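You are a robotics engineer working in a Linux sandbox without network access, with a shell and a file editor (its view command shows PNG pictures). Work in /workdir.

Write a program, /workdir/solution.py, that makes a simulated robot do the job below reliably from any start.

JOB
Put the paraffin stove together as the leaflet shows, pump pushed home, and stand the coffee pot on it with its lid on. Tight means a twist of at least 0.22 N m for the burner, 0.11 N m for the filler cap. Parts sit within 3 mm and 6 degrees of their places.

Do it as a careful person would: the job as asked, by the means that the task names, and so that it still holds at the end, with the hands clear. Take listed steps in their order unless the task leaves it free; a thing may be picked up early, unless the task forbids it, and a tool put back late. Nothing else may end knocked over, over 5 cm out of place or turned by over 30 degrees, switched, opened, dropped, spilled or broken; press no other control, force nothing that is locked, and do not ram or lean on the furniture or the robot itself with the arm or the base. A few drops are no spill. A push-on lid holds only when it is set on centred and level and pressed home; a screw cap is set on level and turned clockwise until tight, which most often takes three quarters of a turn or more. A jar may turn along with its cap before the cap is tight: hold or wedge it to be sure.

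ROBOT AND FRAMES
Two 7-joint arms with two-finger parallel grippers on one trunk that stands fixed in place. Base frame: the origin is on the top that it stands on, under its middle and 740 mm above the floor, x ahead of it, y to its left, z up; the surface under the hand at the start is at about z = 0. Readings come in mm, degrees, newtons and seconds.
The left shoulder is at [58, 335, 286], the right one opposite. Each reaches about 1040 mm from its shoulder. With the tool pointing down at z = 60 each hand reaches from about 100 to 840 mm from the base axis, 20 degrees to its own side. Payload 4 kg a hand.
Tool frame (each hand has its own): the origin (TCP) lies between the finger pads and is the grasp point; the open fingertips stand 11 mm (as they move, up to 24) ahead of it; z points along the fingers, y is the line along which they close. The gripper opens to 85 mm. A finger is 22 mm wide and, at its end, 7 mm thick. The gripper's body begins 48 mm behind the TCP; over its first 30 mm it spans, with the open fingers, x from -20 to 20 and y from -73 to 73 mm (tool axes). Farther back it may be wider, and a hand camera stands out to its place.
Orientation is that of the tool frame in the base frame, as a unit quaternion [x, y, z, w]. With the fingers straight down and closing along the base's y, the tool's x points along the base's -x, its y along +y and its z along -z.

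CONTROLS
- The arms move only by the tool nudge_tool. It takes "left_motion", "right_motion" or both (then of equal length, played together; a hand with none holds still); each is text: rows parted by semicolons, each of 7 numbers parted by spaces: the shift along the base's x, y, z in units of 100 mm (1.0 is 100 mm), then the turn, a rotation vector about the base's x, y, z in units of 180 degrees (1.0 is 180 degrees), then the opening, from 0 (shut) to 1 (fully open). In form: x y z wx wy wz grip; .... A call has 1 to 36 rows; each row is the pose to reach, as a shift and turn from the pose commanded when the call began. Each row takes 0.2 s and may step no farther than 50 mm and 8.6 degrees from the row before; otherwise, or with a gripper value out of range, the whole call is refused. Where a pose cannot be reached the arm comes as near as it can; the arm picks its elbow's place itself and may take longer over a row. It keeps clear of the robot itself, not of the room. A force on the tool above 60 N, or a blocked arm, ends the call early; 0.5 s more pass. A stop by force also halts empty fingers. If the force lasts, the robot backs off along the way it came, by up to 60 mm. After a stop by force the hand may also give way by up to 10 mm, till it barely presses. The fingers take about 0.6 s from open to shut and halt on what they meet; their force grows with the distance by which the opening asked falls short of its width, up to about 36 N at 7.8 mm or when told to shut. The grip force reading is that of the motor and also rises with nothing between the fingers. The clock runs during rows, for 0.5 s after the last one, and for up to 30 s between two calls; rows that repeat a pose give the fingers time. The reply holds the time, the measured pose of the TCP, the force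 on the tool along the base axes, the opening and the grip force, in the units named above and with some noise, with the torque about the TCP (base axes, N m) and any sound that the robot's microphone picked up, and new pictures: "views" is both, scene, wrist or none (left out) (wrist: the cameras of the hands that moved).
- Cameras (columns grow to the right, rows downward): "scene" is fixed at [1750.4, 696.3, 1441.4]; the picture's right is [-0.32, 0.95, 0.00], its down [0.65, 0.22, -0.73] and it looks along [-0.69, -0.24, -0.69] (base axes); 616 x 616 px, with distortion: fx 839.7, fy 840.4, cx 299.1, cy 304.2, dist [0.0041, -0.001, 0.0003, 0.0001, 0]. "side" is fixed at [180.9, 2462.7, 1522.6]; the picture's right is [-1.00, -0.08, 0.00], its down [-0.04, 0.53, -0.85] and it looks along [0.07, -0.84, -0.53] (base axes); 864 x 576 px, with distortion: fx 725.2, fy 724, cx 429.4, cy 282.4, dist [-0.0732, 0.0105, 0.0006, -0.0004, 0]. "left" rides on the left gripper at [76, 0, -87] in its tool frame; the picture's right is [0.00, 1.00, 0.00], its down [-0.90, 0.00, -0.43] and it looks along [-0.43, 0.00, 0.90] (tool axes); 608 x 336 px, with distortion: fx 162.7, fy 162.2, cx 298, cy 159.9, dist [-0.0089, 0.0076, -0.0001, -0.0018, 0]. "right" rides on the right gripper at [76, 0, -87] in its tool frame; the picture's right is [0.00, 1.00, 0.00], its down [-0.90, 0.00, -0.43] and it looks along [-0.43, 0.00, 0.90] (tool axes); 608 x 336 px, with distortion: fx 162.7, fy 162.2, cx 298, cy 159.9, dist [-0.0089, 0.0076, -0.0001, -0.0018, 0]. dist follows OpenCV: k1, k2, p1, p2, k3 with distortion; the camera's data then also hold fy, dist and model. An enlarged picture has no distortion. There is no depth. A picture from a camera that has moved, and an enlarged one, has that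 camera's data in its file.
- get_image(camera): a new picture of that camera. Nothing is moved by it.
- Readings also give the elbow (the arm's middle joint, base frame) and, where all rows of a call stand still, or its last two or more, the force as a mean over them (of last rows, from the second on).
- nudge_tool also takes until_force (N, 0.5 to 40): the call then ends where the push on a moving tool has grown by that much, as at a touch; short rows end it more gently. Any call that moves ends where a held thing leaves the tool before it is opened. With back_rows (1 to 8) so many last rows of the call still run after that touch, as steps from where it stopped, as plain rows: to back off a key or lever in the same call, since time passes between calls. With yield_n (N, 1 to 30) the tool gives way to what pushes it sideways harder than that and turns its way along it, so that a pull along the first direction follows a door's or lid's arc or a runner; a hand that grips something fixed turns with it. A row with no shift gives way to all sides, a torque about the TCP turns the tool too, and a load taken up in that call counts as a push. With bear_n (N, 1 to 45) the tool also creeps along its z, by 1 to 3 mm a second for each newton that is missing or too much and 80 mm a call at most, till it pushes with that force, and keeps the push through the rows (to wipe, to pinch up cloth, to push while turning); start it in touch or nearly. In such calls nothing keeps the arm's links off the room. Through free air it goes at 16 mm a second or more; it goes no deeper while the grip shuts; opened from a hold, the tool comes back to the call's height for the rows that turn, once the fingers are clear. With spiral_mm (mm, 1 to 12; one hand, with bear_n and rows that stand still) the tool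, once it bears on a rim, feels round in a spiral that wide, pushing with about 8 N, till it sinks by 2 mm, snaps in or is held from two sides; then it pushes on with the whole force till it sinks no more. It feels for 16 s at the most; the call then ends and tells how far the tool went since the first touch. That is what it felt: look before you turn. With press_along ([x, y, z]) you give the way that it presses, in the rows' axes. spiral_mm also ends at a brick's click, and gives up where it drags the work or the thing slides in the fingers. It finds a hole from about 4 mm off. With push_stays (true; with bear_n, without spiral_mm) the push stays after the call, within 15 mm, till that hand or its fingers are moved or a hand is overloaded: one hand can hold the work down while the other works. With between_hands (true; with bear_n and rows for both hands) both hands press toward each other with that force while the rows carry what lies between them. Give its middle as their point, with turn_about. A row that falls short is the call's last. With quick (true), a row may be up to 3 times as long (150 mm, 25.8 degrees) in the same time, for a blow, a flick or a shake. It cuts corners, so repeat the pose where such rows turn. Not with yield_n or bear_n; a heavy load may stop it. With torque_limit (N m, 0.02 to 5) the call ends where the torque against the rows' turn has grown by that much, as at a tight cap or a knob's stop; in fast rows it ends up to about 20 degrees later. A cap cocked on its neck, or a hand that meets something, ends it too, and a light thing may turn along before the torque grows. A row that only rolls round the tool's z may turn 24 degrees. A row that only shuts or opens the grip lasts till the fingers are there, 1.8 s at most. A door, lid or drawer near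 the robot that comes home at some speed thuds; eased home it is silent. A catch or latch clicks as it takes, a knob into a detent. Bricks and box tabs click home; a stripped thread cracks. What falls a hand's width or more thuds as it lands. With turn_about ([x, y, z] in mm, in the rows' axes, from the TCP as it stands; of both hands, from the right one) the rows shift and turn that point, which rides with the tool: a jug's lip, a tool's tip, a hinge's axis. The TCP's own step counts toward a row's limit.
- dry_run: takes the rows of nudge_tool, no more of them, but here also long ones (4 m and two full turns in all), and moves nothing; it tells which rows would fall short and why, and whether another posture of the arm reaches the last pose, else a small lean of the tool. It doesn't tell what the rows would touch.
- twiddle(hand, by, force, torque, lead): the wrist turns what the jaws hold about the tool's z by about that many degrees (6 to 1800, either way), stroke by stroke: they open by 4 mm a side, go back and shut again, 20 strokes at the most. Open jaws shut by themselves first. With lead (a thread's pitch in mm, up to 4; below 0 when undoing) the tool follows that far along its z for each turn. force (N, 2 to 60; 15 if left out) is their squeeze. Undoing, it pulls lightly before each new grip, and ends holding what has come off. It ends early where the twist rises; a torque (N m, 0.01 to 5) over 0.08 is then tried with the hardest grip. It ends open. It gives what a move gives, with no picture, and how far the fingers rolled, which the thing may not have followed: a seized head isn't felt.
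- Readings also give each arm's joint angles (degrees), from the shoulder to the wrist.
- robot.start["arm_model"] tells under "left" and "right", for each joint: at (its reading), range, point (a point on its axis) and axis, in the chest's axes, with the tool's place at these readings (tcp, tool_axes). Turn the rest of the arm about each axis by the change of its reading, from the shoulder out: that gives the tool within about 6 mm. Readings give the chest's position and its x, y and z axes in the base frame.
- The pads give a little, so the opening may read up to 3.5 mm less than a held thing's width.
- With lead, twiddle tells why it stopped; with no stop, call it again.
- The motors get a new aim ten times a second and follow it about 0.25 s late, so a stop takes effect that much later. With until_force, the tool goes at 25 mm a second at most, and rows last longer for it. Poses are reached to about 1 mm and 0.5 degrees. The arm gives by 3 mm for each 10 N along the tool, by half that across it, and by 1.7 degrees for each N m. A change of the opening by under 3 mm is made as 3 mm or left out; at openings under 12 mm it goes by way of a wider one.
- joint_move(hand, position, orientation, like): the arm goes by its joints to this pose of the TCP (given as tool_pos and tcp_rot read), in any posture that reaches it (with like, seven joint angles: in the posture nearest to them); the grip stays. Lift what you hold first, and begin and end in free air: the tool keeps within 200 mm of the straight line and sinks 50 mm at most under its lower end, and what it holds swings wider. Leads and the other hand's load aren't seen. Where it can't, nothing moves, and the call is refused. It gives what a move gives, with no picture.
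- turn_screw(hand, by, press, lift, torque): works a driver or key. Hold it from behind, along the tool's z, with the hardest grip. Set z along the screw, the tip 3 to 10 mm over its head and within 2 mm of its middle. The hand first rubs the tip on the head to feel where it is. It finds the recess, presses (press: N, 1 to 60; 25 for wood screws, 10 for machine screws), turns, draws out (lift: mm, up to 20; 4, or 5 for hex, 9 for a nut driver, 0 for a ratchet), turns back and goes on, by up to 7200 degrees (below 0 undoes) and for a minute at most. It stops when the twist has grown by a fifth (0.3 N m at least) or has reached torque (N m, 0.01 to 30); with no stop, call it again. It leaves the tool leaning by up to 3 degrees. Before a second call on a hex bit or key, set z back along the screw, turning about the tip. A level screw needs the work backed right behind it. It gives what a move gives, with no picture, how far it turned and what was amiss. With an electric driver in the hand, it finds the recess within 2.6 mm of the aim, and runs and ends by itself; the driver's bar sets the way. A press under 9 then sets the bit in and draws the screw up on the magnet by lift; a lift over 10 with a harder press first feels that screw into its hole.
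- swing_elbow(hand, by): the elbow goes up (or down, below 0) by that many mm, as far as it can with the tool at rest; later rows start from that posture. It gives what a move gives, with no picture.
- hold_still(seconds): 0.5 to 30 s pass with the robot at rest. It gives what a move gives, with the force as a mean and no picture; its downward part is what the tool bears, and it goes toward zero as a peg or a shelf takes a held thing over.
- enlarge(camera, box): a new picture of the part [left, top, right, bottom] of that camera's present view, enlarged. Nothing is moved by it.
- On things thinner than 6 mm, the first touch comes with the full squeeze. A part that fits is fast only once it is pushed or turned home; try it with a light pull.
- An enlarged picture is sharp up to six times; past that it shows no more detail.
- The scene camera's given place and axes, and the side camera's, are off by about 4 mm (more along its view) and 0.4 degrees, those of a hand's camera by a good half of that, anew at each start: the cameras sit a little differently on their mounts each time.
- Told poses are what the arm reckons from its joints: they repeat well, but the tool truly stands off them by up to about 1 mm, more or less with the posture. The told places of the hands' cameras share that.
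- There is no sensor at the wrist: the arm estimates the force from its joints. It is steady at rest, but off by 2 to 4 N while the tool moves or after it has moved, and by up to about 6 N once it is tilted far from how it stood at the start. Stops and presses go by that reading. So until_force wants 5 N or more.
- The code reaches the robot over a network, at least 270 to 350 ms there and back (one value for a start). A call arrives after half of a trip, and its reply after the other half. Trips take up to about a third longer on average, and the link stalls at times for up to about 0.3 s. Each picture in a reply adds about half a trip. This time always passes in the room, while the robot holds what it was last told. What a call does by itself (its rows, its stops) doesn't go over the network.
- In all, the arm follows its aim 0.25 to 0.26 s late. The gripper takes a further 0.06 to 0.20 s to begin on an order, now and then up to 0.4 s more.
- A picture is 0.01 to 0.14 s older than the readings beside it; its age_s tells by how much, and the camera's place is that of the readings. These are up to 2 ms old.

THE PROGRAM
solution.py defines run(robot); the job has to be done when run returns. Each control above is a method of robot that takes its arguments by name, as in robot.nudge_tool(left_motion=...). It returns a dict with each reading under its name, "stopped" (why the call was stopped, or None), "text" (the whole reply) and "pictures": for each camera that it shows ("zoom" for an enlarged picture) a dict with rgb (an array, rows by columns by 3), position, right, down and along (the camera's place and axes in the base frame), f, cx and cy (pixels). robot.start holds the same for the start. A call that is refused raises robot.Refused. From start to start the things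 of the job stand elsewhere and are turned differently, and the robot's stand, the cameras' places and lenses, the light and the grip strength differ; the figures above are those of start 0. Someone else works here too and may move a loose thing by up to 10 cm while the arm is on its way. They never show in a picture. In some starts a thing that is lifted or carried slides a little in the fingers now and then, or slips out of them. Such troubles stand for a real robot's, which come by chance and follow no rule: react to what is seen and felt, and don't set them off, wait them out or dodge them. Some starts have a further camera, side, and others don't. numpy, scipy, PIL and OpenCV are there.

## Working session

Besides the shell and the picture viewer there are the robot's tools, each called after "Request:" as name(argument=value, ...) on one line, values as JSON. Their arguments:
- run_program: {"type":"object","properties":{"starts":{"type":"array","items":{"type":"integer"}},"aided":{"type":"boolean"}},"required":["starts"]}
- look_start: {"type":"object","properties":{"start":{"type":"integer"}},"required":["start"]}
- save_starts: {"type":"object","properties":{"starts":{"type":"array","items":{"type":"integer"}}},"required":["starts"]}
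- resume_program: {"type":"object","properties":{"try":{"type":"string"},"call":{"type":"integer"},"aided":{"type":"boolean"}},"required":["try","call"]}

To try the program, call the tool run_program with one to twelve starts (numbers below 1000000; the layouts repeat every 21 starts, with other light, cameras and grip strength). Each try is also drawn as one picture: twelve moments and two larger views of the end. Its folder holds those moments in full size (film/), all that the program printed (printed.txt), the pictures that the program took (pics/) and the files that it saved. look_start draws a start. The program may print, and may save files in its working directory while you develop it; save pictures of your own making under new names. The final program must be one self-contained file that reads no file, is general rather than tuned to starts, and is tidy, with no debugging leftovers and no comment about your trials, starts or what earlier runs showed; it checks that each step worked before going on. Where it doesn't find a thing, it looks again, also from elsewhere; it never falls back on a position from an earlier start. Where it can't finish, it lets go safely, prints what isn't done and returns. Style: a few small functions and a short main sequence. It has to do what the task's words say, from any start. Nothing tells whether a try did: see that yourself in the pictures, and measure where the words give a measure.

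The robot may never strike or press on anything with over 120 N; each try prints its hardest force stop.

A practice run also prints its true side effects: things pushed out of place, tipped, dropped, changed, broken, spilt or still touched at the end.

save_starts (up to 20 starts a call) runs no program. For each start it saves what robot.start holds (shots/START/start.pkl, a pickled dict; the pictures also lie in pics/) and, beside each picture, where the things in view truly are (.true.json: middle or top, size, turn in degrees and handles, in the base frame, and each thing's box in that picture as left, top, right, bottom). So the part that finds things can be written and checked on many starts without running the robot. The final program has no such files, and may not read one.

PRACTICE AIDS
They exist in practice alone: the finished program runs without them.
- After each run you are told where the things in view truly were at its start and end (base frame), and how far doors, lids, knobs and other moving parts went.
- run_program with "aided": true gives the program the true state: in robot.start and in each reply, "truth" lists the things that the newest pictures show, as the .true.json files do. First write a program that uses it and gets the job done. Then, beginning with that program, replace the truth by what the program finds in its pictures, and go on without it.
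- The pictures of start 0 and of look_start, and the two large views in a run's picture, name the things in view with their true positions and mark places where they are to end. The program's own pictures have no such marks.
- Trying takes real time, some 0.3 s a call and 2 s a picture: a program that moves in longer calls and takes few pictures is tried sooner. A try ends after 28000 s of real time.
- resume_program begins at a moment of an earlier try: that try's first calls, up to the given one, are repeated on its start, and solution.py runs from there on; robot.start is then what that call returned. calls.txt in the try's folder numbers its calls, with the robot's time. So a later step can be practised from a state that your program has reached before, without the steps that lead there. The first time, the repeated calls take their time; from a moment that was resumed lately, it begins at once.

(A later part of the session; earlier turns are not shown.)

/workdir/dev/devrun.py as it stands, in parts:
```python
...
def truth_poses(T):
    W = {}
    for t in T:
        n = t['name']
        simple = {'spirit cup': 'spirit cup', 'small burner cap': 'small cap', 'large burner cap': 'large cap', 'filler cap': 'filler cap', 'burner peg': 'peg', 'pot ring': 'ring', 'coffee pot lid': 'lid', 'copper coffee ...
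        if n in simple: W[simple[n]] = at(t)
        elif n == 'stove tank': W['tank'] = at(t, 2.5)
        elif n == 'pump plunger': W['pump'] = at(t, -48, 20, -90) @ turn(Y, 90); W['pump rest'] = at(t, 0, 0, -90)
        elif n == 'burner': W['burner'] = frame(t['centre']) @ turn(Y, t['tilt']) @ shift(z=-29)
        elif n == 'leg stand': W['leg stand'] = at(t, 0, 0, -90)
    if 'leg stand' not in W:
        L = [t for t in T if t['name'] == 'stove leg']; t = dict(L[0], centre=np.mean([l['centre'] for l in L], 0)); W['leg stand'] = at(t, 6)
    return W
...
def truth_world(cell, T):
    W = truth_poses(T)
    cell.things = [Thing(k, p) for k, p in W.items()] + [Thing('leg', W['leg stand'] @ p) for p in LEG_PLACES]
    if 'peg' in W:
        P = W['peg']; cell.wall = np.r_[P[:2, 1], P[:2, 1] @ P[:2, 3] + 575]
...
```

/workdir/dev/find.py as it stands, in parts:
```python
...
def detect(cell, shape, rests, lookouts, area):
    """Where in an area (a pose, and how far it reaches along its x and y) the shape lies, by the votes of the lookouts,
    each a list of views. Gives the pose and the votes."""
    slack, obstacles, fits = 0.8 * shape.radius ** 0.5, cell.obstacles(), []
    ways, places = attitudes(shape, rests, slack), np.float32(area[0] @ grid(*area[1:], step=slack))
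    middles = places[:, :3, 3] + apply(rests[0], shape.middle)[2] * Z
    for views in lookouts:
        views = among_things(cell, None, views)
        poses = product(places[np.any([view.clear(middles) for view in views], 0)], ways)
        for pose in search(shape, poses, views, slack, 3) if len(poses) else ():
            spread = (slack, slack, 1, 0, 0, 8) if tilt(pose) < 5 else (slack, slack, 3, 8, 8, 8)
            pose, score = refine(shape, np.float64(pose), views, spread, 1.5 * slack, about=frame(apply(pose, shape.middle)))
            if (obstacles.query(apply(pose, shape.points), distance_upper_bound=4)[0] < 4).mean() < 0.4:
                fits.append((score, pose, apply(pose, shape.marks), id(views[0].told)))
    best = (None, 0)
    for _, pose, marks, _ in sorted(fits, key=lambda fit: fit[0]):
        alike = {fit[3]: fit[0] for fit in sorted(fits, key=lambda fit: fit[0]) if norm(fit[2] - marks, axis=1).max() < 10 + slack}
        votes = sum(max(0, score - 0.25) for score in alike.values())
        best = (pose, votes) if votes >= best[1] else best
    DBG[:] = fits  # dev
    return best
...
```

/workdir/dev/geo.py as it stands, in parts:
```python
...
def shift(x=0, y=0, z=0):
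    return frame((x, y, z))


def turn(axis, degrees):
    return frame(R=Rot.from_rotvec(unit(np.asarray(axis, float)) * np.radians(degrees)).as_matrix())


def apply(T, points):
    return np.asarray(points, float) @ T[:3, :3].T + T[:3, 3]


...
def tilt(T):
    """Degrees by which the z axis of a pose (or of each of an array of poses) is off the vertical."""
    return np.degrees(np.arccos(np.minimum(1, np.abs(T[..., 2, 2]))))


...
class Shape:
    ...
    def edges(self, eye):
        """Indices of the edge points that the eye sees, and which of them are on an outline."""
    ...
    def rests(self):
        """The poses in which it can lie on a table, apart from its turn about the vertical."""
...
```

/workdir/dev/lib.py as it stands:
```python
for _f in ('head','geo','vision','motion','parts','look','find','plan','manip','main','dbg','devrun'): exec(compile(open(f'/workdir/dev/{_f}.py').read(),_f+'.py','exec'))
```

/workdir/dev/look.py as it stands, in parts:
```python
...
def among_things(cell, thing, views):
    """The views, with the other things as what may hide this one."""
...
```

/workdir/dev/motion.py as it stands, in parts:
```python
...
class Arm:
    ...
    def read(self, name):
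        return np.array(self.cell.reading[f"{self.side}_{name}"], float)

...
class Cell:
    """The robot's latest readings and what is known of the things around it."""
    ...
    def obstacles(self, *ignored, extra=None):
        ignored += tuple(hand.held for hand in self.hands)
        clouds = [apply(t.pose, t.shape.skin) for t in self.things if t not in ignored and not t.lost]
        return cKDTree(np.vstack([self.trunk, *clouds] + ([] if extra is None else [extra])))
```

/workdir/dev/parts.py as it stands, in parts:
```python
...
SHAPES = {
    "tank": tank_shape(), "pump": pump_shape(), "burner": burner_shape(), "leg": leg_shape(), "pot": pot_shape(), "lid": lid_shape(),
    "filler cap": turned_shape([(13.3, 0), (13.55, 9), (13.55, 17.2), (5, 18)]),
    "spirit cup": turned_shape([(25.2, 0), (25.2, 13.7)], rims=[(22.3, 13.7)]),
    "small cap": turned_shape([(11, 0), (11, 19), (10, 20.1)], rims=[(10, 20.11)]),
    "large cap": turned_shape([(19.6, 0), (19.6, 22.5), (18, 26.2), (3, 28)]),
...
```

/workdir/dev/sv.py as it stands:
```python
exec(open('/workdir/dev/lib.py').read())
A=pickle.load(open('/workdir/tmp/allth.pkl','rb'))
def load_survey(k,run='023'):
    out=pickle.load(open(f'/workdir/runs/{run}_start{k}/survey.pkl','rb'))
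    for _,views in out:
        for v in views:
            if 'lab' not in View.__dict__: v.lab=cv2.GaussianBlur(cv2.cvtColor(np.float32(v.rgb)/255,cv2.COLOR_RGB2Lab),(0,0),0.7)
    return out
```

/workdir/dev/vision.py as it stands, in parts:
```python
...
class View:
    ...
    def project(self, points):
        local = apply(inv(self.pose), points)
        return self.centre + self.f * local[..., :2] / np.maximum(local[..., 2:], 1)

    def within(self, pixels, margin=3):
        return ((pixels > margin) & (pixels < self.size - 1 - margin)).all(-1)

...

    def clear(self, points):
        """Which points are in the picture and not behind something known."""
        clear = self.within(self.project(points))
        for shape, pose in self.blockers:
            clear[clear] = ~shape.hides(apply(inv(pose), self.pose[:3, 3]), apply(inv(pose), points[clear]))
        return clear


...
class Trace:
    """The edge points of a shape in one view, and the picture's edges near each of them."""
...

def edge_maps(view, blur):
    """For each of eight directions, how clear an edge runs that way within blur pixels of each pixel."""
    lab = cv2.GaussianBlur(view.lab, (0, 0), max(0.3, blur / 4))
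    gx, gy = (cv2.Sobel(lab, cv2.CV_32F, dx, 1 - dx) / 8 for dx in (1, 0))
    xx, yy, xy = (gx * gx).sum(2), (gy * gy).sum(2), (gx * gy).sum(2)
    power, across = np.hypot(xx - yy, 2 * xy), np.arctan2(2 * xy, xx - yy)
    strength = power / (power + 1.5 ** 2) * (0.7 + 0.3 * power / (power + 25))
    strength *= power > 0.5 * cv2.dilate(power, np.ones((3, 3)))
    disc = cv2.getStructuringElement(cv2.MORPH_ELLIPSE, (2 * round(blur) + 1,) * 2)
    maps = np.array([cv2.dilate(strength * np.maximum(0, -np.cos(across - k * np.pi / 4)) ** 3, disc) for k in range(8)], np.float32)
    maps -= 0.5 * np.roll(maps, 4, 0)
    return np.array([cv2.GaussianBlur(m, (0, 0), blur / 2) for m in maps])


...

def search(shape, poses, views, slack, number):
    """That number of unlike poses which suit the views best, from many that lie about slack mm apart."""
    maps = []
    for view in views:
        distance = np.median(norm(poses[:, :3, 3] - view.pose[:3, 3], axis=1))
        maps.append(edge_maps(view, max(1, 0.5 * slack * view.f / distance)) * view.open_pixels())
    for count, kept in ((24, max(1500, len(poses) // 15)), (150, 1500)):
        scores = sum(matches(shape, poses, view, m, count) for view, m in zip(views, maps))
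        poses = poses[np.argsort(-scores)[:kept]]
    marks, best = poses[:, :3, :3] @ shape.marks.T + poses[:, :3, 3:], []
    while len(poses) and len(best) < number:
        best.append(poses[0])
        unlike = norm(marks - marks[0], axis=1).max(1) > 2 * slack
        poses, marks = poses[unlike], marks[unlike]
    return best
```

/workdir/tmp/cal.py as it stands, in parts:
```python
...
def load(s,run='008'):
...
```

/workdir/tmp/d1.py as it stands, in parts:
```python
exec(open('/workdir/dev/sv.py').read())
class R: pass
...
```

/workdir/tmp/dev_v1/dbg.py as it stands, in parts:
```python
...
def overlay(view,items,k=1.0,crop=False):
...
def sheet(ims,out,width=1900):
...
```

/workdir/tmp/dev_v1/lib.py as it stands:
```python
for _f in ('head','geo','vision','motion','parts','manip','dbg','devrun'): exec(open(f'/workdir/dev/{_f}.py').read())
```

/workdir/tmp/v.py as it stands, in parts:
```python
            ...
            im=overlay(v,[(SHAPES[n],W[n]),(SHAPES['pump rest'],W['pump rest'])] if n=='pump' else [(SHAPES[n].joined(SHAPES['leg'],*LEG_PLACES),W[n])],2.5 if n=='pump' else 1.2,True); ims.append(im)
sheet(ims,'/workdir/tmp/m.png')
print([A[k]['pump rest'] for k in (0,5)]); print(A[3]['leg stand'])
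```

```bash
cd /workdir; sleep 45; cat tmp/o1.txt | tail -7; (OMP_NUM_THREADS=1 OPENBLAS_NUM_THREADS=1 timeout 1500 python3 tmp/d1.py 0 3 4 5 > tmp/o2.txt 2>&1 &) ; (OMP_NUM_THREADS=1 OPENBLAS_NUM_THREADS=1 timeout 1500 python3 tmp/d1.py 9 10 15 17 > tmp/o3.txt 2>&1 &); sleep 500; cat tmp/o2.txt tmp/o3.txt
```

```text
pump rest   17.7s votes 1.00 err    2.8 yaw   0.7 true [0.56 0.56 0.51 0.5  0.48 0.47] false [0.29 0.28 0.24 0.24]
burner      19.4s votes 0.92 err    5.1 yaw   0.0 true [0.57 0.56 0.54 0.31] false [0.46 0.46 0.45 0.42]
peg          4.8s votes 2.51 err    4.1 yaw   0.0 true [0.69 0.69 0.69 0.69 0.66 0.59] false [0.34 0.32 0.32 0.32]
spirit cup   4.9s votes 1.66 err    3.5 yaw   0.0 true [0.73 0.66 0.64 0.63 0.4  0.39] false [0.51 0.32 0.31 0.28]
large cap    5.4s votes 2.25 err    3.7 yaw   0.0 true [0.75 0.72 0.7  0.67 0.67] false [0.5  0.49 0.45 0.45]
filler cap   6.7s votes 2.45 err    3.9 yaw   0.0 true [0.81 0.79 0.73 0.7  0.69 0.25] false [0.39 0.39 0.37 0.36]
small cap    7.4s votes 1.59 err    4.1 yaw   0.0 true [0.71 0.68 0.63 0.57] false [0.39 0.37 0.34 0.3 ]
== layout 0
table        4.0s votes 2.19 err   10.3 yaw   0.0 true [0.85 0.85 0.65 0.65 0.65 0.64] false [0.79 0.67 0.66 0.65]
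leaflet      3.6s votes 0.92 err   11.8 yaw   1.9 true [0.53] false [0.66 0.64 0.63 0.55]
tank        16.0s votes 1.31 err    3.4 yaw 119.6 true [0.6  0.57 0.56 0.54 0.53 0.53] false [0.2  0.17 0.07]
pot         14.9s votes 0.73 err    2.9 yaw   0.3 true [0.65 0.65 0.58 0.54 0.52 0.51] false [0.22 0.2  0.18 0.18]
ring         3.6s votes 1.32 err    1.5 yaw   0.0 true [0.73 0.73 0.72 0.72 0.72 0.62] false [0.2  0.18 0.16 0.16]
leg stand   15.6s votes 1.48 err    2.5 yaw   0.2 true [0.65 0.64 0.64 0.6  0.6  0.6 ] false [0.4  0.28 0.28 0.26]
lid          3.7s votes 1.18 err    2.2 yaw   0.0 true [0.87 0.81] false [0.29 0.27 0.25 0.23]
pump rest   16.8s votes 0.54 err    3.9 yaw   0.1 true [0.52 0.52 0.52 0.52 0.43 0.41] false [0.35 0.25 0.23 0.23]
burner      17.4s votes 0.76 err  314.4 yaw   0.0 true [0.61 0.56] false [0.49 0.46 0.45 0.44]
peg          4.7s votes 1.30 err    4.1 yaw   0.0 true [0.78 0.66 0.6 ] false [0.34 0.32 0.31 0.3 ]
spirit cup   4.9s votes 0.21 err  309.5 yaw   0.0 true [0.24] false [0.38 0.31 0.3  0.29]
large cap    4.7s votes 1.96 err    3.8 yaw   0.0 true [0.78 0.77 0.71 0.7 ] false [0.46 0.42 0.4  0.38]
filler cap   5.4s votes 1.38 err    5.1 yaw   0.0 true [0.77 0.77 0.59 0.35] false [0.34 0.34 0.32 0.32]
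small cap    5.9s votes 1.70 err    5.3 yaw   0.0 true [0.64 0.64 0.6  0.57 0.5 ] false [0.5  0.46 0.41 0.4 ]
== layout 3
table        3.5s votes 1.85 err    4.7 yaw   0.2 true [0.7  0.68 0.68 0.65 0.58] false [0.63 0.63 0.58 0.56]
leaflet      3.5s votes 1.75 err    8.1 yaw   0.0 true [0.87 0.87 0.77 0.77 0.69 0.68] false [0.6  0.55 0.55 0.52]
tank        11.4s votes 1.44 err    2.5 yaw   0.0 true [0.59 0.57 0.54 0.53 0.51 0.51] false [0.16 0.16 0.15]
pot          9.5s votes 0.73 err    4.4 yaw   0.5 true [0.64 0.6  0.59 0.45 0.43 0.42] false [0.26 0.25 0.24 0.23]
ring         2.4s votes 2.14 err    5.5 yaw   0.0 true [0.74 0.72 0.72 0.72 0.7  0.69] false [0.2  0.15 0.14 0.13]
leg stand   13.4s votes 0.60 err    2.6 yaw   0.7 true [0.56 0.56 0.55 0.54 0.54] false [0.36 0.18 0.15 0.14]
lid          4.0s votes 1.58 err    2.8 yaw   0.0 true [0.82 0.81 0.8  0.8  0.71 0.7 ] false [0.43 0.38 0.27 0.26]
pump rest   16.6s votes 0.95 err    5.0 yaw   0.3 true [0.54 0.54 0.51 0.49 0.48 0.43] false [0.24 0.2  0.18 0.14]
burner      18.4s votes 0.31 err  463.8 yaw   0.0 true [0.4] false [0.46 0.42 0.41 0.4 ]
peg          5.0s votes 0.85 err    3.1 yaw   0.0 true [0.7  0.65] false [0.33 0.29 0.27 0.25]
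spirit cup   5.4s votes 0.01 err  462.8 yaw   0.0 true [] false [0.26 0.25 0.25 0.25]
large cap    5.8s votes 1.41 err    2.7 yaw   0.0 true [0.64 0.63 0.62 0.53] false [0.44 0.39 0.38 0.37]
filler cap   7.3s votes 0.44 err    2.1 yaw   0.0 true [0.69 0.42] false [0.41 0.35 0.27 0.27]
small cap    7.6s votes 0.85 err    2.6 yaw   0.0 true [0.55 0.52 0.43 0.37 0.36] false [0.35 0.32 0.32 0.29]
== layout 4
table        4.3s votes 1.53 err    6.7 yaw   0.2 true [0.73 0.73 0.71 0.71 0.7  0.59] false [0.67 0.67 0.67 0.57]
leaflet      5.3s votes 1.83 err    8.7 yaw   1.7 true [0.87 0.74 0.72 0.72] false [0.69 0.61 0.59 0.58]
tank        13.4s votes 1.23 err    6.4 yaw   0.2 true [0.65 0.57 0.56 0.55 0.53 0.5 ] false [0.22 0.19 0.18 0.16]
pot         12.4s votes 1.05 err    1.9 yaw   0.4 true [0.61 0.61 0.59 0.59 0.59 0.59] false [0.22 0.19 0.19 0.19]
ring         3.0s votes 2.84 err    6.1 yaw   0.0 true [0.8  0.8  0.79 0.73 0.73 0.71] false [0.17]
leg stand   17.8s votes 0.77 err    5.3 yaw   0.1 true [0.66 0.66 0.61 0.61 0.59 0.38] false [0.28 0.27 0.2  0.15]
lid          4.4s votes 1.74 err    2.5 yaw   0.0 true [0.83 0.83 0.83 0.25] false [0.28 0.27 0.26 0.25]
pump rest   17.9s votes 1.08 err    4.4 yaw   1.0 true [0.56 0.56 0.55 0.55 0.53 0.52] false [0.28 0.27 0.26 0.22]
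burner      20.0s votes 1.04 err  419.0 yaw   0.0 true [] false [0.57 0.55 0.54 0.51]
peg          4.1s votes 2.55 err    1.8 yaw   0.0 true [0.72 0.68 0.68 0.68 0.67 0.65] false []
spirit cup   4.7s votes 0.04 err  462.9 yaw   0.0 true [] false [0.29 0.27 0.27 0.26]
large cap    5.7s votes 1.96 err    2.6 yaw   0.0 true [0.69 0.67 0.66 0.61 0.59] false [0.45 0.44 0.43 0.4 ]
filler cap   5.8s votes 0.96 err    5.0 yaw   0.0 true [0.73 0.72] false [0.37 0.34 0.34 0.31]
small cap    7.1s votes 1.54 err    2.6 yaw   0.0 true [0.72 0.64 0.59 0.58 0.31] false []
== layout 5
table        4.2s votes 2.19 err   21.1 yaw 179.8 true [0.71 0.71 0.7  0.69 0.69 0.68] false [0.74 0.73 0.71 0.7 ]
leaflet      5.4s votes 1.08 err   10.1 yaw   0.5 true [0.62 0.61 0.53] false [0.66 0.62 0.61 0.61]
tank        16.2s votes 1.68 err    7.6 yaw   0.1 true [0.65 0.59 0.58 0.57 0.56 0.56] false [0.17 0.14 0.14]
pot         14.5s votes 0.69 err    5.9 yaw   0.5 true [0.61 0.6  0.6  0.59 0.59 0.53] false [0.28 0.23 0.19 0.18]
ring         3.1s votes 1.24 err    4.7 yaw   0.0 true [0.72 0.65 0.64 0.61 0.6  0.55] false [0.23 0.19 0.17 0.16]
leg stand   17.1s votes 1.59 err    4.2 yaw   0.0 true [0.67 0.65 0.64 0.64 0.63 0.63] false [0.3  0.24 0.18 0.17]
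lid          4.8s votes 1.77 err    4.7 yaw   0.0 true [0.85 0.84 0.83 0.83 0.75] false [0.3  0.28 0.27 0.27]
pump rest   18.3s votes 0.45 err    5.3 yaw   1.1 true [0.55 0.55 0.46 0.4 ] false [0.46 0.36 0.33 0.32]
burner      19.0s votes 0.64 err    5.9 yaw   0.0 true [0.57 0.57 0.49 0.46] false [0.47 0.47 0.46 0.43]
peg          4.7s votes 1.62 err    4.9 yaw   0.0 true [0.77 0.66 0.61 0.61 0.59] false [0.49 0.39 0.38 0.37]
spirit cup   5.1s votes 2.47 err    5.0 yaw   0.0 true [0.73 0.71 0.71 0.71 0.62 0.61] false [0.31 0.28 0.27]
large cap    5.7s votes 1.61 err    5.6 yaw   0.0 true [0.72 0.7  0.63 0.56] false [0.51 0.45 0.44 0.43]
filler cap   7.3s votes 2.18 err    6.0 yaw   0.0 true [0.76 0.71 0.71 0.68 0.65 0.63] false [0.41 0.41 0.36 0.35]
small cap    6.3s votes 0.92 err    4.4 yaw   0.0 true [0.59 0.58 0.5  0.45] false [0.35 0.31 0.3  0.29]
== layout 9
table        4.4s votes 1.08 err    5.5 yaw 179.8 true [0.76 0.76 0.6  0.47 0.46] false [0.71 0.64 0.63 0.63]
leaflet      5.2s votes 1.55 err    8.8 yaw   0.2 true [0.83 0.82 0.65] false [0.66 0.63 0.62 0.49]
tank        12.1s votes 1.92 err    3.5 yaw   0.4 true [0.64 0.59 0.59 0.58 0.58 0.57] false []
pot         14.8s votes 1.02 err    3.5 yaw   0.3 true [0.61 0.61 0.59 0.56 0.53 0.42] false [0.23 0.2  0.18 0.18]
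ring         2.6s votes 0.96 err    3.2 yaw   0.0 true [0.74 0.73 0.73 0.72 0.71 0.71] false [0.19 0.18 0.18 0.17]
leg stand   12.3s votes 1.81 err    3.8 yaw   0.1 true [0.66 0.65 0.65 0.64 0.63 0.63] false [0.4  0.39 0.3  0.27]
lid          4.8s votes 2.23 err    3.7 yaw   0.0 true [0.85 0.82 0.81 0.75 0.25 0.22] false [0.25 0.24 0.22 0.16]
pump rest   17.2s votes 1.00 err    3.8 yaw   0.7 true [0.58 0.57 0.49 0.48 0.48 0.47] false [0.27 0.22 0.2  0.19]
burner      17.5s votes 1.15 err    3.3 yaw   0.0 true [0.67 0.61 0.61] false [0.47 0.46 0.43 0.42]
peg          4.7s votes 2.01 err    2.2 yaw   0.0 true [0.72 0.66 0.66 0.62 0.6 ] false [0.48 0.46 0.35 0.34]
spirit cup   4.8s votes 1.62 err    4.7 yaw   0.0 true [0.74 0.66 0.63 0.62 0.59 0.43] false [0.26 0.25 0.25 0.24]
large cap    5.2s votes 1.70 err    3.6 yaw   0.0 true [0.72 0.71 0.67 0.59] false [0.55 0.54 0.4  0.38]
filler cap   6.4s votes 0.82 err    2.4 yaw   0.0 true [0.71 0.61 0.27] false [0.4  0.36 0.34 0.31]
small cap    7.3s votes 1.33 err    3.3 yaw   0.0 true [0.66 0.63 0.54 0.5 ] false [0.45 0.43 0.42 0.41]
== layout 10
table        4.2s votes 1.76 err    8.5 yaw   0.2 true [0.69 0.69 0.69 0.68 0.67 0.66] false [0.72 0.72 0.57 0.55]
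leaflet      5.7s votes 0.93 err   10.4 yaw   0.0 true [0.74] false [0.77 0.77 0.76 0.72]
tank        15.4s votes 1.58 err    1.7 yaw   0.3 true [0.61 0.6  0.58 0.55 0.54 0.54] false []
pot         14.6s votes 1.10 err    4.2 yaw   0.2 true [0.65 0.65 0.65 0.64 0.59 0.55] false [0.22 0.21 0.2  0.16]
ring         3.5s votes 1.10 err    8.9 yaw   0.0 true [0.65 0.65 0.64 0.62 0.61 0.61] false [0.18 0.16 0.14 0.13]
leg stand   14.5s votes 1.08 err    7.8 yaw   0.1 true [0.62 0.62 0.61 0.6  0.6  0.53] false [0.39 0.38 0.38 0.31]
lid          3.6s votes 3.51 err    3.2 yaw   0.0 true [0.87 0.85 0.84 0.83 0.83 0.83] false [0.33 0.31 0.31 0.27]
pump rest   14.8s votes 1.19 err    4.5 yaw   1.1 true [0.51 0.5  0.5  0.5  0.5  0.48] false [0.2]
burner      16.6s votes 0.45 err   12.9 yaw   0.0 true [0.48 0.48 0.46 0.46 0.42 0.41] false [0.45 0.37 0.35 0.35]
peg          4.9s votes 2.11 err    2.5 yaw   0.0 true [0.63 0.62 0.62 0.61 0.6  0.59] false [0.4  0.33 0.23 0.21]
spirit cup   5.1s votes 0.69 err    2.3 yaw   0.0 true [0.6  0.59 0.36] false [0.3  0.29 0.27 0.26]
large cap    5.6s votes 1.12 err    4.2 yaw   0.0 true [0.67 0.62 0.57] false [0.42 0.41 0.4  0.38]
filler cap   7.1s votes 2.16 err    4.2 yaw   0.0 true [0.74 0.73 0.68 0.68 0.67 0.66] false [0.46 0.38 0.34 0.31]
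small cap    7.8s votes 0.58 err    7.5 yaw   0.0 true [0.57 0.51] false [0.31 0.3  0.28 0.25]
== layout 15
table        4.3s votes 1.75 err    6.2 yaw   0.2 true [0.71 0.63 0.62 0.62 0.54 0.54] false [0.62 0.61 0.6  0.6 ]
leaflet      5.7s votes 1.75 err   14.5 yaw   0.0 true [0.72 0.72 0.66 0.65 0.54] false [0.69 0.69 0.6  0.57]
tank        15.1s votes 1.01 err    3.0 yaw   0.1 true [0.54 0.51 0.49 0.48 0.47 0.47] false [0.12 0.11 0.1  0.1 ]
pot         12.0s votes 1.35 err    2.8 yaw   0.1 true [0.55 0.55 0.54 0.53 0.52 0.52] false [0.22 0.2  0.16]
ring         3.8s votes 0.44 err    1.2 yaw   0.0 true [0.69 0.68 0.68] false [0.21 0.13 0.13 0.13]
leg stand   18.2s votes 0.78 err    1.8 yaw   0.1 true [0.64 0.64 0.64 0.29] false [0.43 0.42 0.27 0.18]
lid          4.5s votes 3.29 err    3.2 yaw   0.0 true [0.82 0.81 0.8  0.79 0.79 0.79] false [0.4  0.3  0.26 0.2 ]
pump rest   17.4s votes 0.58 err    3.9 yaw   0.4 true [0.57 0.57 0.51 0.51 0.51 0.45] false [0.21 0.19 0.18 0.13]
burner      19.1s votes 0.28 err    2.1 yaw   0.0 true [0.53] false [0.41 0.4  0.4  0.39]
peg          5.3s votes 1.19 err    3.3 yaw   0.0 true [0.67 0.66 0.61] false [0.52 0.51 0.47 0.29]
spirit cup   4.8s votes 1.21 err    4.3 yaw   0.0 true [0.67 0.55 0.54 0.53 0.47 0.47] false [0.27 0.25 0.22 0.21]
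large cap    5.7s votes 1.98 err    5.1 yaw   0.0 true [0.69 0.69 0.68 0.67 0.67 0.65] false [0.46 0.41 0.4  0.39]
filler cap   7.2s votes 1.45 err    1.8 yaw   0.0 true [0.76 0.73 0.7  0.39 0.34] false [0.38 0.3  0.28 0.27]
small cap    7.1s votes 0.87 err    0.6 yaw   0.0 true [0.59 0.57 0.45 0.44 0.39] false [0.46 0.34 0.26 0.22]
== layout 17
table        3.8s votes 1.16 err    7.6 yaw   0.1 true [0.77 0.62 0.54] false [0.71 0.67 0.62 0.59]
leaflet      5.6s votes 1.45 err    7.5 yaw   0.1 true [0.67 0.58 0.57] false [0.72 0.72 0.71 0.63]
tank        15.1s votes 0.90 err    3.0 yaw   0.3 true [0.59 0.54 0.54 0.52 0.52 0.51] false [0.14 0.14 0.12 0.12]
pot         12.6s votes 0.67 err    5.5 yaw   0.0 true [0.6  0.6  0.58 0.49 0.28 0.2 ] false [0.22 0.21 0.21 0.21]
ring         3.3s votes 1.91 err    4.3 yaw   0.0 true [0.77 0.76 0.76 0.75 0.75 0.74] false [0.17 0.14 0.14 0.13]
leg stand   18.6s votes 1.91 err    4.6 yaw   0.2 true [0.59 0.59 0.59 0.58 0.58 0.58] false [0.37 0.37 0.25 0.21]
lid          4.5s votes 2.74 err    3.8 yaw   0.0 true [0.84 0.83 0.83 0.83 0.8  0.79] false [0.27 0.25 0.25 0.19]
pump rest   12.5s votes 1.29 err    3.1 yaw   1.4 true [0.59 0.58 0.51 0.51 0.5  0.48] false [0.27 0.24]
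burner      12.8s votes 0.58 err    6.0 yaw   0.0 true [0.56 0.52 0.5  0.34 0.32] false [0.44 0.4  0.38 0.38]
peg          3.5s votes 1.17 err    2.9 yaw   0.0 true [0.69 0.63 0.6 ] false [0.39 0.36 0.36 0.33]
spirit cup   4.9s votes 2.06 err    2.1 yaw   0.0 true [0.72 0.65 0.62 0.6  0.56 0.55] false [0.29 0.28 0.25 0.23]
large cap    5.0s votes 2.65 err    6.1 yaw   0.0 true [0.75 0.73 0.71 0.67 0.67 0.62] false [0.47 0.46 0.45 0.43]
filler cap   6.7s votes 2.38 err    3.5 yaw   0.0 true [0.77 0.77 0.74 0.73 0.71 0.68] false [0.37 0.35 0.34 0.31]
small cap    7.6s votes 1.27 err    4.1 yaw   0.0 true [0.65 0.58 0.54 0.51] false [0.29 0.29 0.26 0.25]
```

```bash
cd /workdir; cat > tmp/b1.py <<'E'
exec(open('/workdir/dev/sv.py').read())
for k in range(21):
    b=A[k].get('burner'); r=A[k].get('pot ring')
    if b: print(k,np.round(b['centre']),b.get('tilt'),b['yaw'],'ring d',round(norm(np.subtract(b['centre'],r['centre'])[:2])), r['centre'][2], r['size'])
for kind,s in SHAPES.items():
    if kind in('table','leaflet'): continue
    R=s.rests(); print(kind,[(round(float(np.degrees(np.arccos(r[2,2])))),round(float(apply(r,s.middle)[2]),1)) for r in R])
E
python3 tmp/b1.py
```

```text
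0 [537. 418.  20.] 68 13.0 ring d 137 5.0 [160.0, 160.0, 10.0]
1 [340. 566.  20.] 68 90.0 ring d 150 5.0 [160.0, 160.0, 10.0]
2 [160.  84.  20.] 68 -41.0 ring d 184 5.0 [160.0, 160.0, 10.0]
3 [153.  -5.  20.] 68 -76.0 ring d 182 5.0 [160.0, 160.0, 10.0]
4 [ 236. -148.   30.] 68 86.0 ring d 44 5.0 [160.0, 160.0, 10.0]
5 [753. 361.  20.] 68 -121.0 ring d 130 5.0 [160.0, 160.0, 10.0]
6 [291. 312.  20.] 68 174.0 ring d 317 5.0 [160.0, 160.0, 10.0]
7 [201. 418.  20.] 68 122.0 ring d 202 5.0 [160.0, 160.0, 10.0]
8 [376. 601.  20.] 68 -39.0 ring d 117 5.0 [160.0, 160.0, 10.0]
9 [ 554. -180.   20.] 68 93.0 ring d 495 5.0 [160.0, 160.0, 10.0]
10 [232. 437.  21.] 73 45.0 ring d 5 5.0 [160.0, 160.0, 10.0]
11 [296. 300.  20.] 68 -178.0 ring d 218 5.0 [160.0, 160.0, 10.0]
12 [ 148. -175.   23.] 87 -77.0 ring d 25 5.0 [160.0, 160.0, 10.0]
13 [ 740. -167.   20.] 68 -4.0 ring d 532 5.0 [160.0, 160.0, 10.0]
14 [308. 586.  29.] 69 -49.0 ring d 55 5.0 [160.0, 160.0, 10.0]
15 [468. 395.  20.] 68 151.0 ring d 331 5.0 [160.0, 160.0, 10.0]
16 [329. 473.  20.] 68 -86.0 ring d 181 5.0 [160.0, 160.0, 10.0]
17 [412. -37.  20.] 70 -97.0 ring d 382 5.0 [160.0, 160.0, 10.0]
18 [439. -11.  20.] 68 24.0 ring d 244 5.0 [160.0, 160.0, 10.0]
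19 [398. 323.  25.] 53 -150.0 ring d 88 5.0 [160.0, 160.0, 10.0]
20 [384. -38.  20.] 68 46.0 ring d 249 5.0 [160.0, 160.0, 10.0]
tank [(90, 96.6), (90, 79.6), (90, 79.6), (90, 79.6), (90, 80.1), (90, 80.1), (90, 80.4), (90, 80.4), (154, 46.5), (150, 44.9), (150, 45.1), (90, 80.7), (90, 80.7), (163, 49.4), (150, 45.7), (0, 51.0), (180, 51.0), (154, 48.0), (154, 48.2), (150, 47.2), (150, 47.2), (150, 47.2), (90, 100.5), (90, 100.5), (90, 90.0), (90, 90.0), (98, 88.4), (98, 88.4), (90, 96.6)]
pump [(86, 10.1), (0, 48.0), (180, 48.0)]
burner [(90, 23.4), (70, 19.6), (156, 28.7), (0, 29.0)]
leg [(71, 7.0), (172, 77.8), (90, 1.8), (90, 1.8), (90, 30.4)]
pot [(61, 72.3), (62, 72.1), (62, 72.1), (110, 53.2), (110, 53.2), (110, 53.2), (110, 53.2), (110, 53.3), (110, 53.3), (0, 45.3), (180, 45.0), (110, 53.4), (110, 53.4), (110, 53.6), (110, 53.6)]
lid [(140, 20.8), (0, 20.5), (180, 20.5)]
filler cap [(88, 13.5), (0, 9.0), (180, 9.0)]
spirit cup [(90, 25.1), (0, 6.8), (180, 6.8)]
small cap [(90, 10.9), (132, 14.1), (0, 10.1), (180, 10.1)]
large cap [(90, 19.5), (0, 14.0), (180, 14.0)]
ring [(90, 79.9), (0, 4.0), (180, 4.0)]
peg [(90, 27.1), (152, 11.8), (0, 11.0)]
leg stand [(148, 11.1), (0, 22.2), (99, 37.5)]
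pump rest [(90, 50.0), (90, 20.0), (0, 2.5), (180, 2.5), (90, 20.0), (90, 50.0)]
```

```bash
cd /workdir
cat > tmp/d2.py <<'E'
exec(open('/workdir/dev/sv.py').read())
class R: pass
for k in map(int,sys.argv[1:]):
    S=load_survey(k); W=truth_poses(list(A[k].values())); r=R(); r.start=pickle.load(open(f'/workdir/shots/{k}/start.pkl','rb')); cell=Cell(r)
    tiles=[v[1:] for _,v in S]; area=(W['peg']@shift(145,125),700,440); print('== layout',k)
    truth_world(cell,list(A[k].values())); cell.things=[t for t in cell.things if t.kind not in('burner','small cap')]
    shape=SHAPES['burner']; kind='burner'
    for name,rests in (('68@20',[shift(z=9)@turn(Y,68)]),('70@25',[shift(z=15)@turn(Y,70)])):
        t0=time.time()
        pose,votes=detect(cell,shape,rests,tiles,area)
        c=apply(W[kind],shape.middle); good=[f for f in DBG if norm(apply(f[1],shape.middle)-c)<20]; bad=[f for f in DBG if not any(f is g for g in good)]
        print(f"{name:11s} {time.time()-t0:4.1f}s votes {votes:.2f} err {(apply(pose,shape.middle)-c).round()} tilt {tilt(pose):.0f}/{tilt(W[kind]):.0f} true",np.round(sorted([f[0] for f in good])[::-1][:6],2),'false',np.round(sorted([f[0] for f in bad])[::-1][:4],2),flush=True)
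E
export OMP_NUM_THREADS=1 OPENBLAS_NUM_THREADS=1; python3 tmp/d2.py 0 3 4 5 > tmp/o2.txt 2>&1 & python3 tmp/d2.py 10 13 15 17 > tmp/o3.txt 2>&1; wait; cat tmp/o2.txt tmp/o3.txt
```

```text
== layout 0
68@20       14.3s votes 0.76 err [-292. -116.    2.] tilt 56/68 true [0.61 0.56] false [0.46 0.46 0.45 0.45]
70@25       11.9s votes 0.70 err [-291. -118.    5.] tilt 55/68 true [0.61] false [0.46 0.46 0.45 0.45]
== layout 3
68@20       13.6s votes 0.69 err [2. 1. 2.] tilt 69/68 true [0.63 0.56 0.31] false [0.42 0.41 0.41 0.4 ]
70@25       13.7s votes 0.31 err [454. 102.  -0.] tilt 61/68 true [0.35 0.3 ] false [0.42 0.4  0.39 0.39]
== layout 4
68@20       13.0s votes 1.09 err [-39. 418. -15.] tilt 62/68 true [0.62] false [0.55 0.55 0.53 0.53]
70@25       14.4s votes 1.00 err [-41. 417. -12.] tilt 58/68 true [0.62] false [0.57 0.55 0.53 0.49]
== layout 5
68@20       13.3s votes 0.62 err [ 2.  1. -3.] tilt 68/68 true [0.56 0.56 0.49 0.36] false [0.46 0.46 0.45 0.45]
70@25       12.7s votes 0.62 err [1. 1. 0.] tilt 68/68 true [0.56 0.56 0.56 0.5  0.39] false [0.46 0.45 0.43 0.43]
== layout 10
68@20       13.8s votes 0.44 err [4. 6. 1.] tilt 73/73 true [0.47 0.47 0.46 0.42 0.36 0.34] false [0.45 0.45 0.44 0.43]
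70@25       12.5s votes 0.40 err [9. 0. 7.] tilt 66/73 true [0.48 0.46 0.45 0.44 0.36] false [0.47 0.43 0.4  0.39]
== layout 13
68@20       12.9s votes 1.26 err [ 1. -5. -3.] tilt 68/68 true [0.6  0.56 0.55 0.55 0.46 0.33] false [0.47 0.43 0.43 0.42]
70@25       14.4s votes 0.60 err [ 2.  5. -2.] tilt 68/68 true [0.55 0.55] false [0.44 0.44 0.42 0.39]
== layout 15
68@20       12.3s votes 0.42 err [-346. -197.   -4.] tilt 37/68 true [0.53] false [0.5  0.48 0.42 0.41]
70@25       14.8s votes 0.30 err [-350. -200.    3.] tilt 60/68 true [0.53] false [0.41 0.41 0.4  0.4 ]
== layout 17
68@20       12.6s votes 0.57 err [ 1.  2. -4.] tilt 70/70 true [0.55 0.52 0.37 0.31] false [0.44 0.43 0.42 0.41]
70@25       12.9s votes 0.57 err [1. 5. 1.] tilt 70/70 true [0.56 0.52 0.37] false [0.44 0.42 0.42 0.39]
```

```bash
cd /workdir; python3 - <<'E'
import re
p='dev/vision.py'; s=open(p).read()
s=s.replace('''    def clear(self, points):
        """Which points are in the picture''','''    def unexplained(self, things):
        """A mask of the pixels that lie away from the edges of those things."""
        mask = np.ones(self.size[::-1], np.uint8)
        for thing in things:
            index, _ = thing.shape.edges(apply(inv(thing.pose), self.pose[:3, 3]))
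            pixels = self.project(apply(thing.pose, thing.shape.points[index]))
            mask[tuple(np.int32(pixels[self.within(pixels, 0)].round()).T[::-1])] = 0
        return cv2.erode(mask, np.ones((9, 9)))

    def clear(self, points):
        """Which points are in the picture''')
s=s.replace('def edge_maps(view, blur):','def edge_maps(view, blur, known):')
s=s.replace('''    """For each of eight directions, how clear an edge runs that way within blur pixels of each pixel."""''','''    """For each of eight directions, how clear an edge runs that way within blur pixels of each pixel; not those of known things."""''')
s=s.replace("strength *= power > 0.5 * cv2.dilate(power, np.ones((3, 3)))","strength *= (power > 0.5 * cv2.dilate(power, np.ones((3, 3)))) * view.unexplained(known)")
s=s.replace("def search(shape, poses, views, slack, number):","def search(shape, poses, views, slack, number, known=()):")
s=s.replace("max(1, 0.5 * slack * view.f / distance))","max(1, 0.5 * slack * view.f / distance), known)")
open(p,'w').write(s)
p='dev/find.py'; s=open(p).read()
s=s.replace("search(shape, poses, views, slack, 3)","search(shape, poses, views, slack, 3, [t for t in cell.things if not t.lost])")
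s=s.replace("if (obstacles.query(apply(pose, shape.points), distance_upper_bound=4)[0] < 4).mean() < 0.4:","if True:")
open(p,'w').write(s)
E
sed -i "s/cell.things=\[t for t in cell.things if t.kind not in('burner','small cap')\]/cell.things=[t for t in cell.things if t.kind not in('burner',)]/; s/,('70@25',\[shift(z=15)@turn(Y,70)\]))/,)/" tmp/d2.py
export OMP_NUM_THREADS=1 OPENBLAS_NUM_THREADS=1; python3 tmp/d2.py 0 3 4 5 9 > tmp/o2.txt 2>&1 & python3 tmp/d2.py 10 13 15 17 > tmp/o3.txt 2>&1; wait; cat tmp/o2.txt tmp/o3.txt
```

```text
== layout 0
68@20       12.9s votes 1.04 err [-0.  2. -1.] tilt 68/68 true [0.62 0.61 0.59 0.56 0.41 0.37] false [0.36 0.36 0.35 0.34]
== layout 3
68@20       11.9s votes 0.32 err [-0. -1. -1.] tilt 69/68 true [0.57 0.32 0.31 0.31] false [0.31 0.31 0.3  0.29]
== layout 4
68@20       12.3s votes 0.37 err [-3. 12. -8.] tilt 71/68 true [0.62 0.42 0.36] false [0.49 0.47 0.39 0.38]
== layout 5
68@20       13.0s votes 0.97 err [ 1. -0. -5.] tilt 68/68 true [0.58 0.58 0.56 0.56 0.49 0.36] false [0.33 0.32 0.32 0.31]
== layout 9
68@20       12.3s votes 1.40 err [0. 2. 3.] tilt 69/68 true [0.67 0.61 0.61 0.51 0.44 0.38] false [0.51 0.5  0.4  0.4 ]
== layout 10
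68@20       13.4s votes 0.21 err [ 573. -624.   -1.] tilt 71/73 true [0.46 0.36 0.34] false [0.46 0.43 0.43 0.39]
== layout 13
68@20       12.7s votes 1.26 err [ 1. -5. -3.] tilt 68/68 true [0.6  0.56 0.55 0.55 0.46 0.44] false [0.39 0.37 0.35 0.34]
== layout 15
68@20       12.6s votes 0.62 err [ 4.  3. -3.] tilt 69/68 true [0.59 0.53 0.33 0.31 0.3  0.28] false [0.38 0.35 0.31 0.31]
== layout 17
68@20       12.4s votes 1.24 err [ 2.  2. -1.] tilt 69/70 true [0.6  0.56 0.55 0.55 0.52 0.38] false [0.33 0.3  0.3  0.29]
```

```bash
cd /workdir; cat > tmp/d3.py <<'E'
exec(open('/workdir/dev/sv.py').read())
class R: pass
ims=[]
for k in map(int,sys.argv[1:]):
    S=load_survey(k); W=truth_poses(list(A[k].values())); r=R(); r.start=pickle.load(open(f'/workdir/shots/{k}/start.pkl','rb')); cell=Cell(r)
    tiles=[v[1:] for _,v in S]; area=(W['peg']@shift(145,125),700,440); print('== layout',k)
    truth_world(cell,list(A[k].values())); cell.things=[t for t in cell.things if t.kind not in('burner',)]
    shape=SHAPES['burner']
    pose,votes=detect(cell,shape,[shift(z=9)@turn(Y,68)],tiles,area)
    for f in sorted(DBG,key=lambda f:-f[0])[:7]:
        views=[t for t in tiles if id(t[0].told)==f[3]][0]; c=apply(f[1],shape.middle)
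        v=max(among_things(cell,None,views),key=lambda v:len(Trace(shape,f[1],v,1).local))
        im=overlay(v,[(shape,f[1])],3,True); im=cv2.copyMakeBorder(im,20,0,0,max(0,265-im.shape[1]),0)[:300,:265]
        cv2.putText(im,f'{k} {f[0]:.2f} d={norm(c-apply(W["burner"],shape.middle)):.0f}',(2,15),0,0.55,(255,255,255)); ims.append(im)
sheet(ims,'tmp/m.png')
E
python3 tmp/d3.py 10 4 9
```

```text
== layout 10
== layout 4
== layout 9
```

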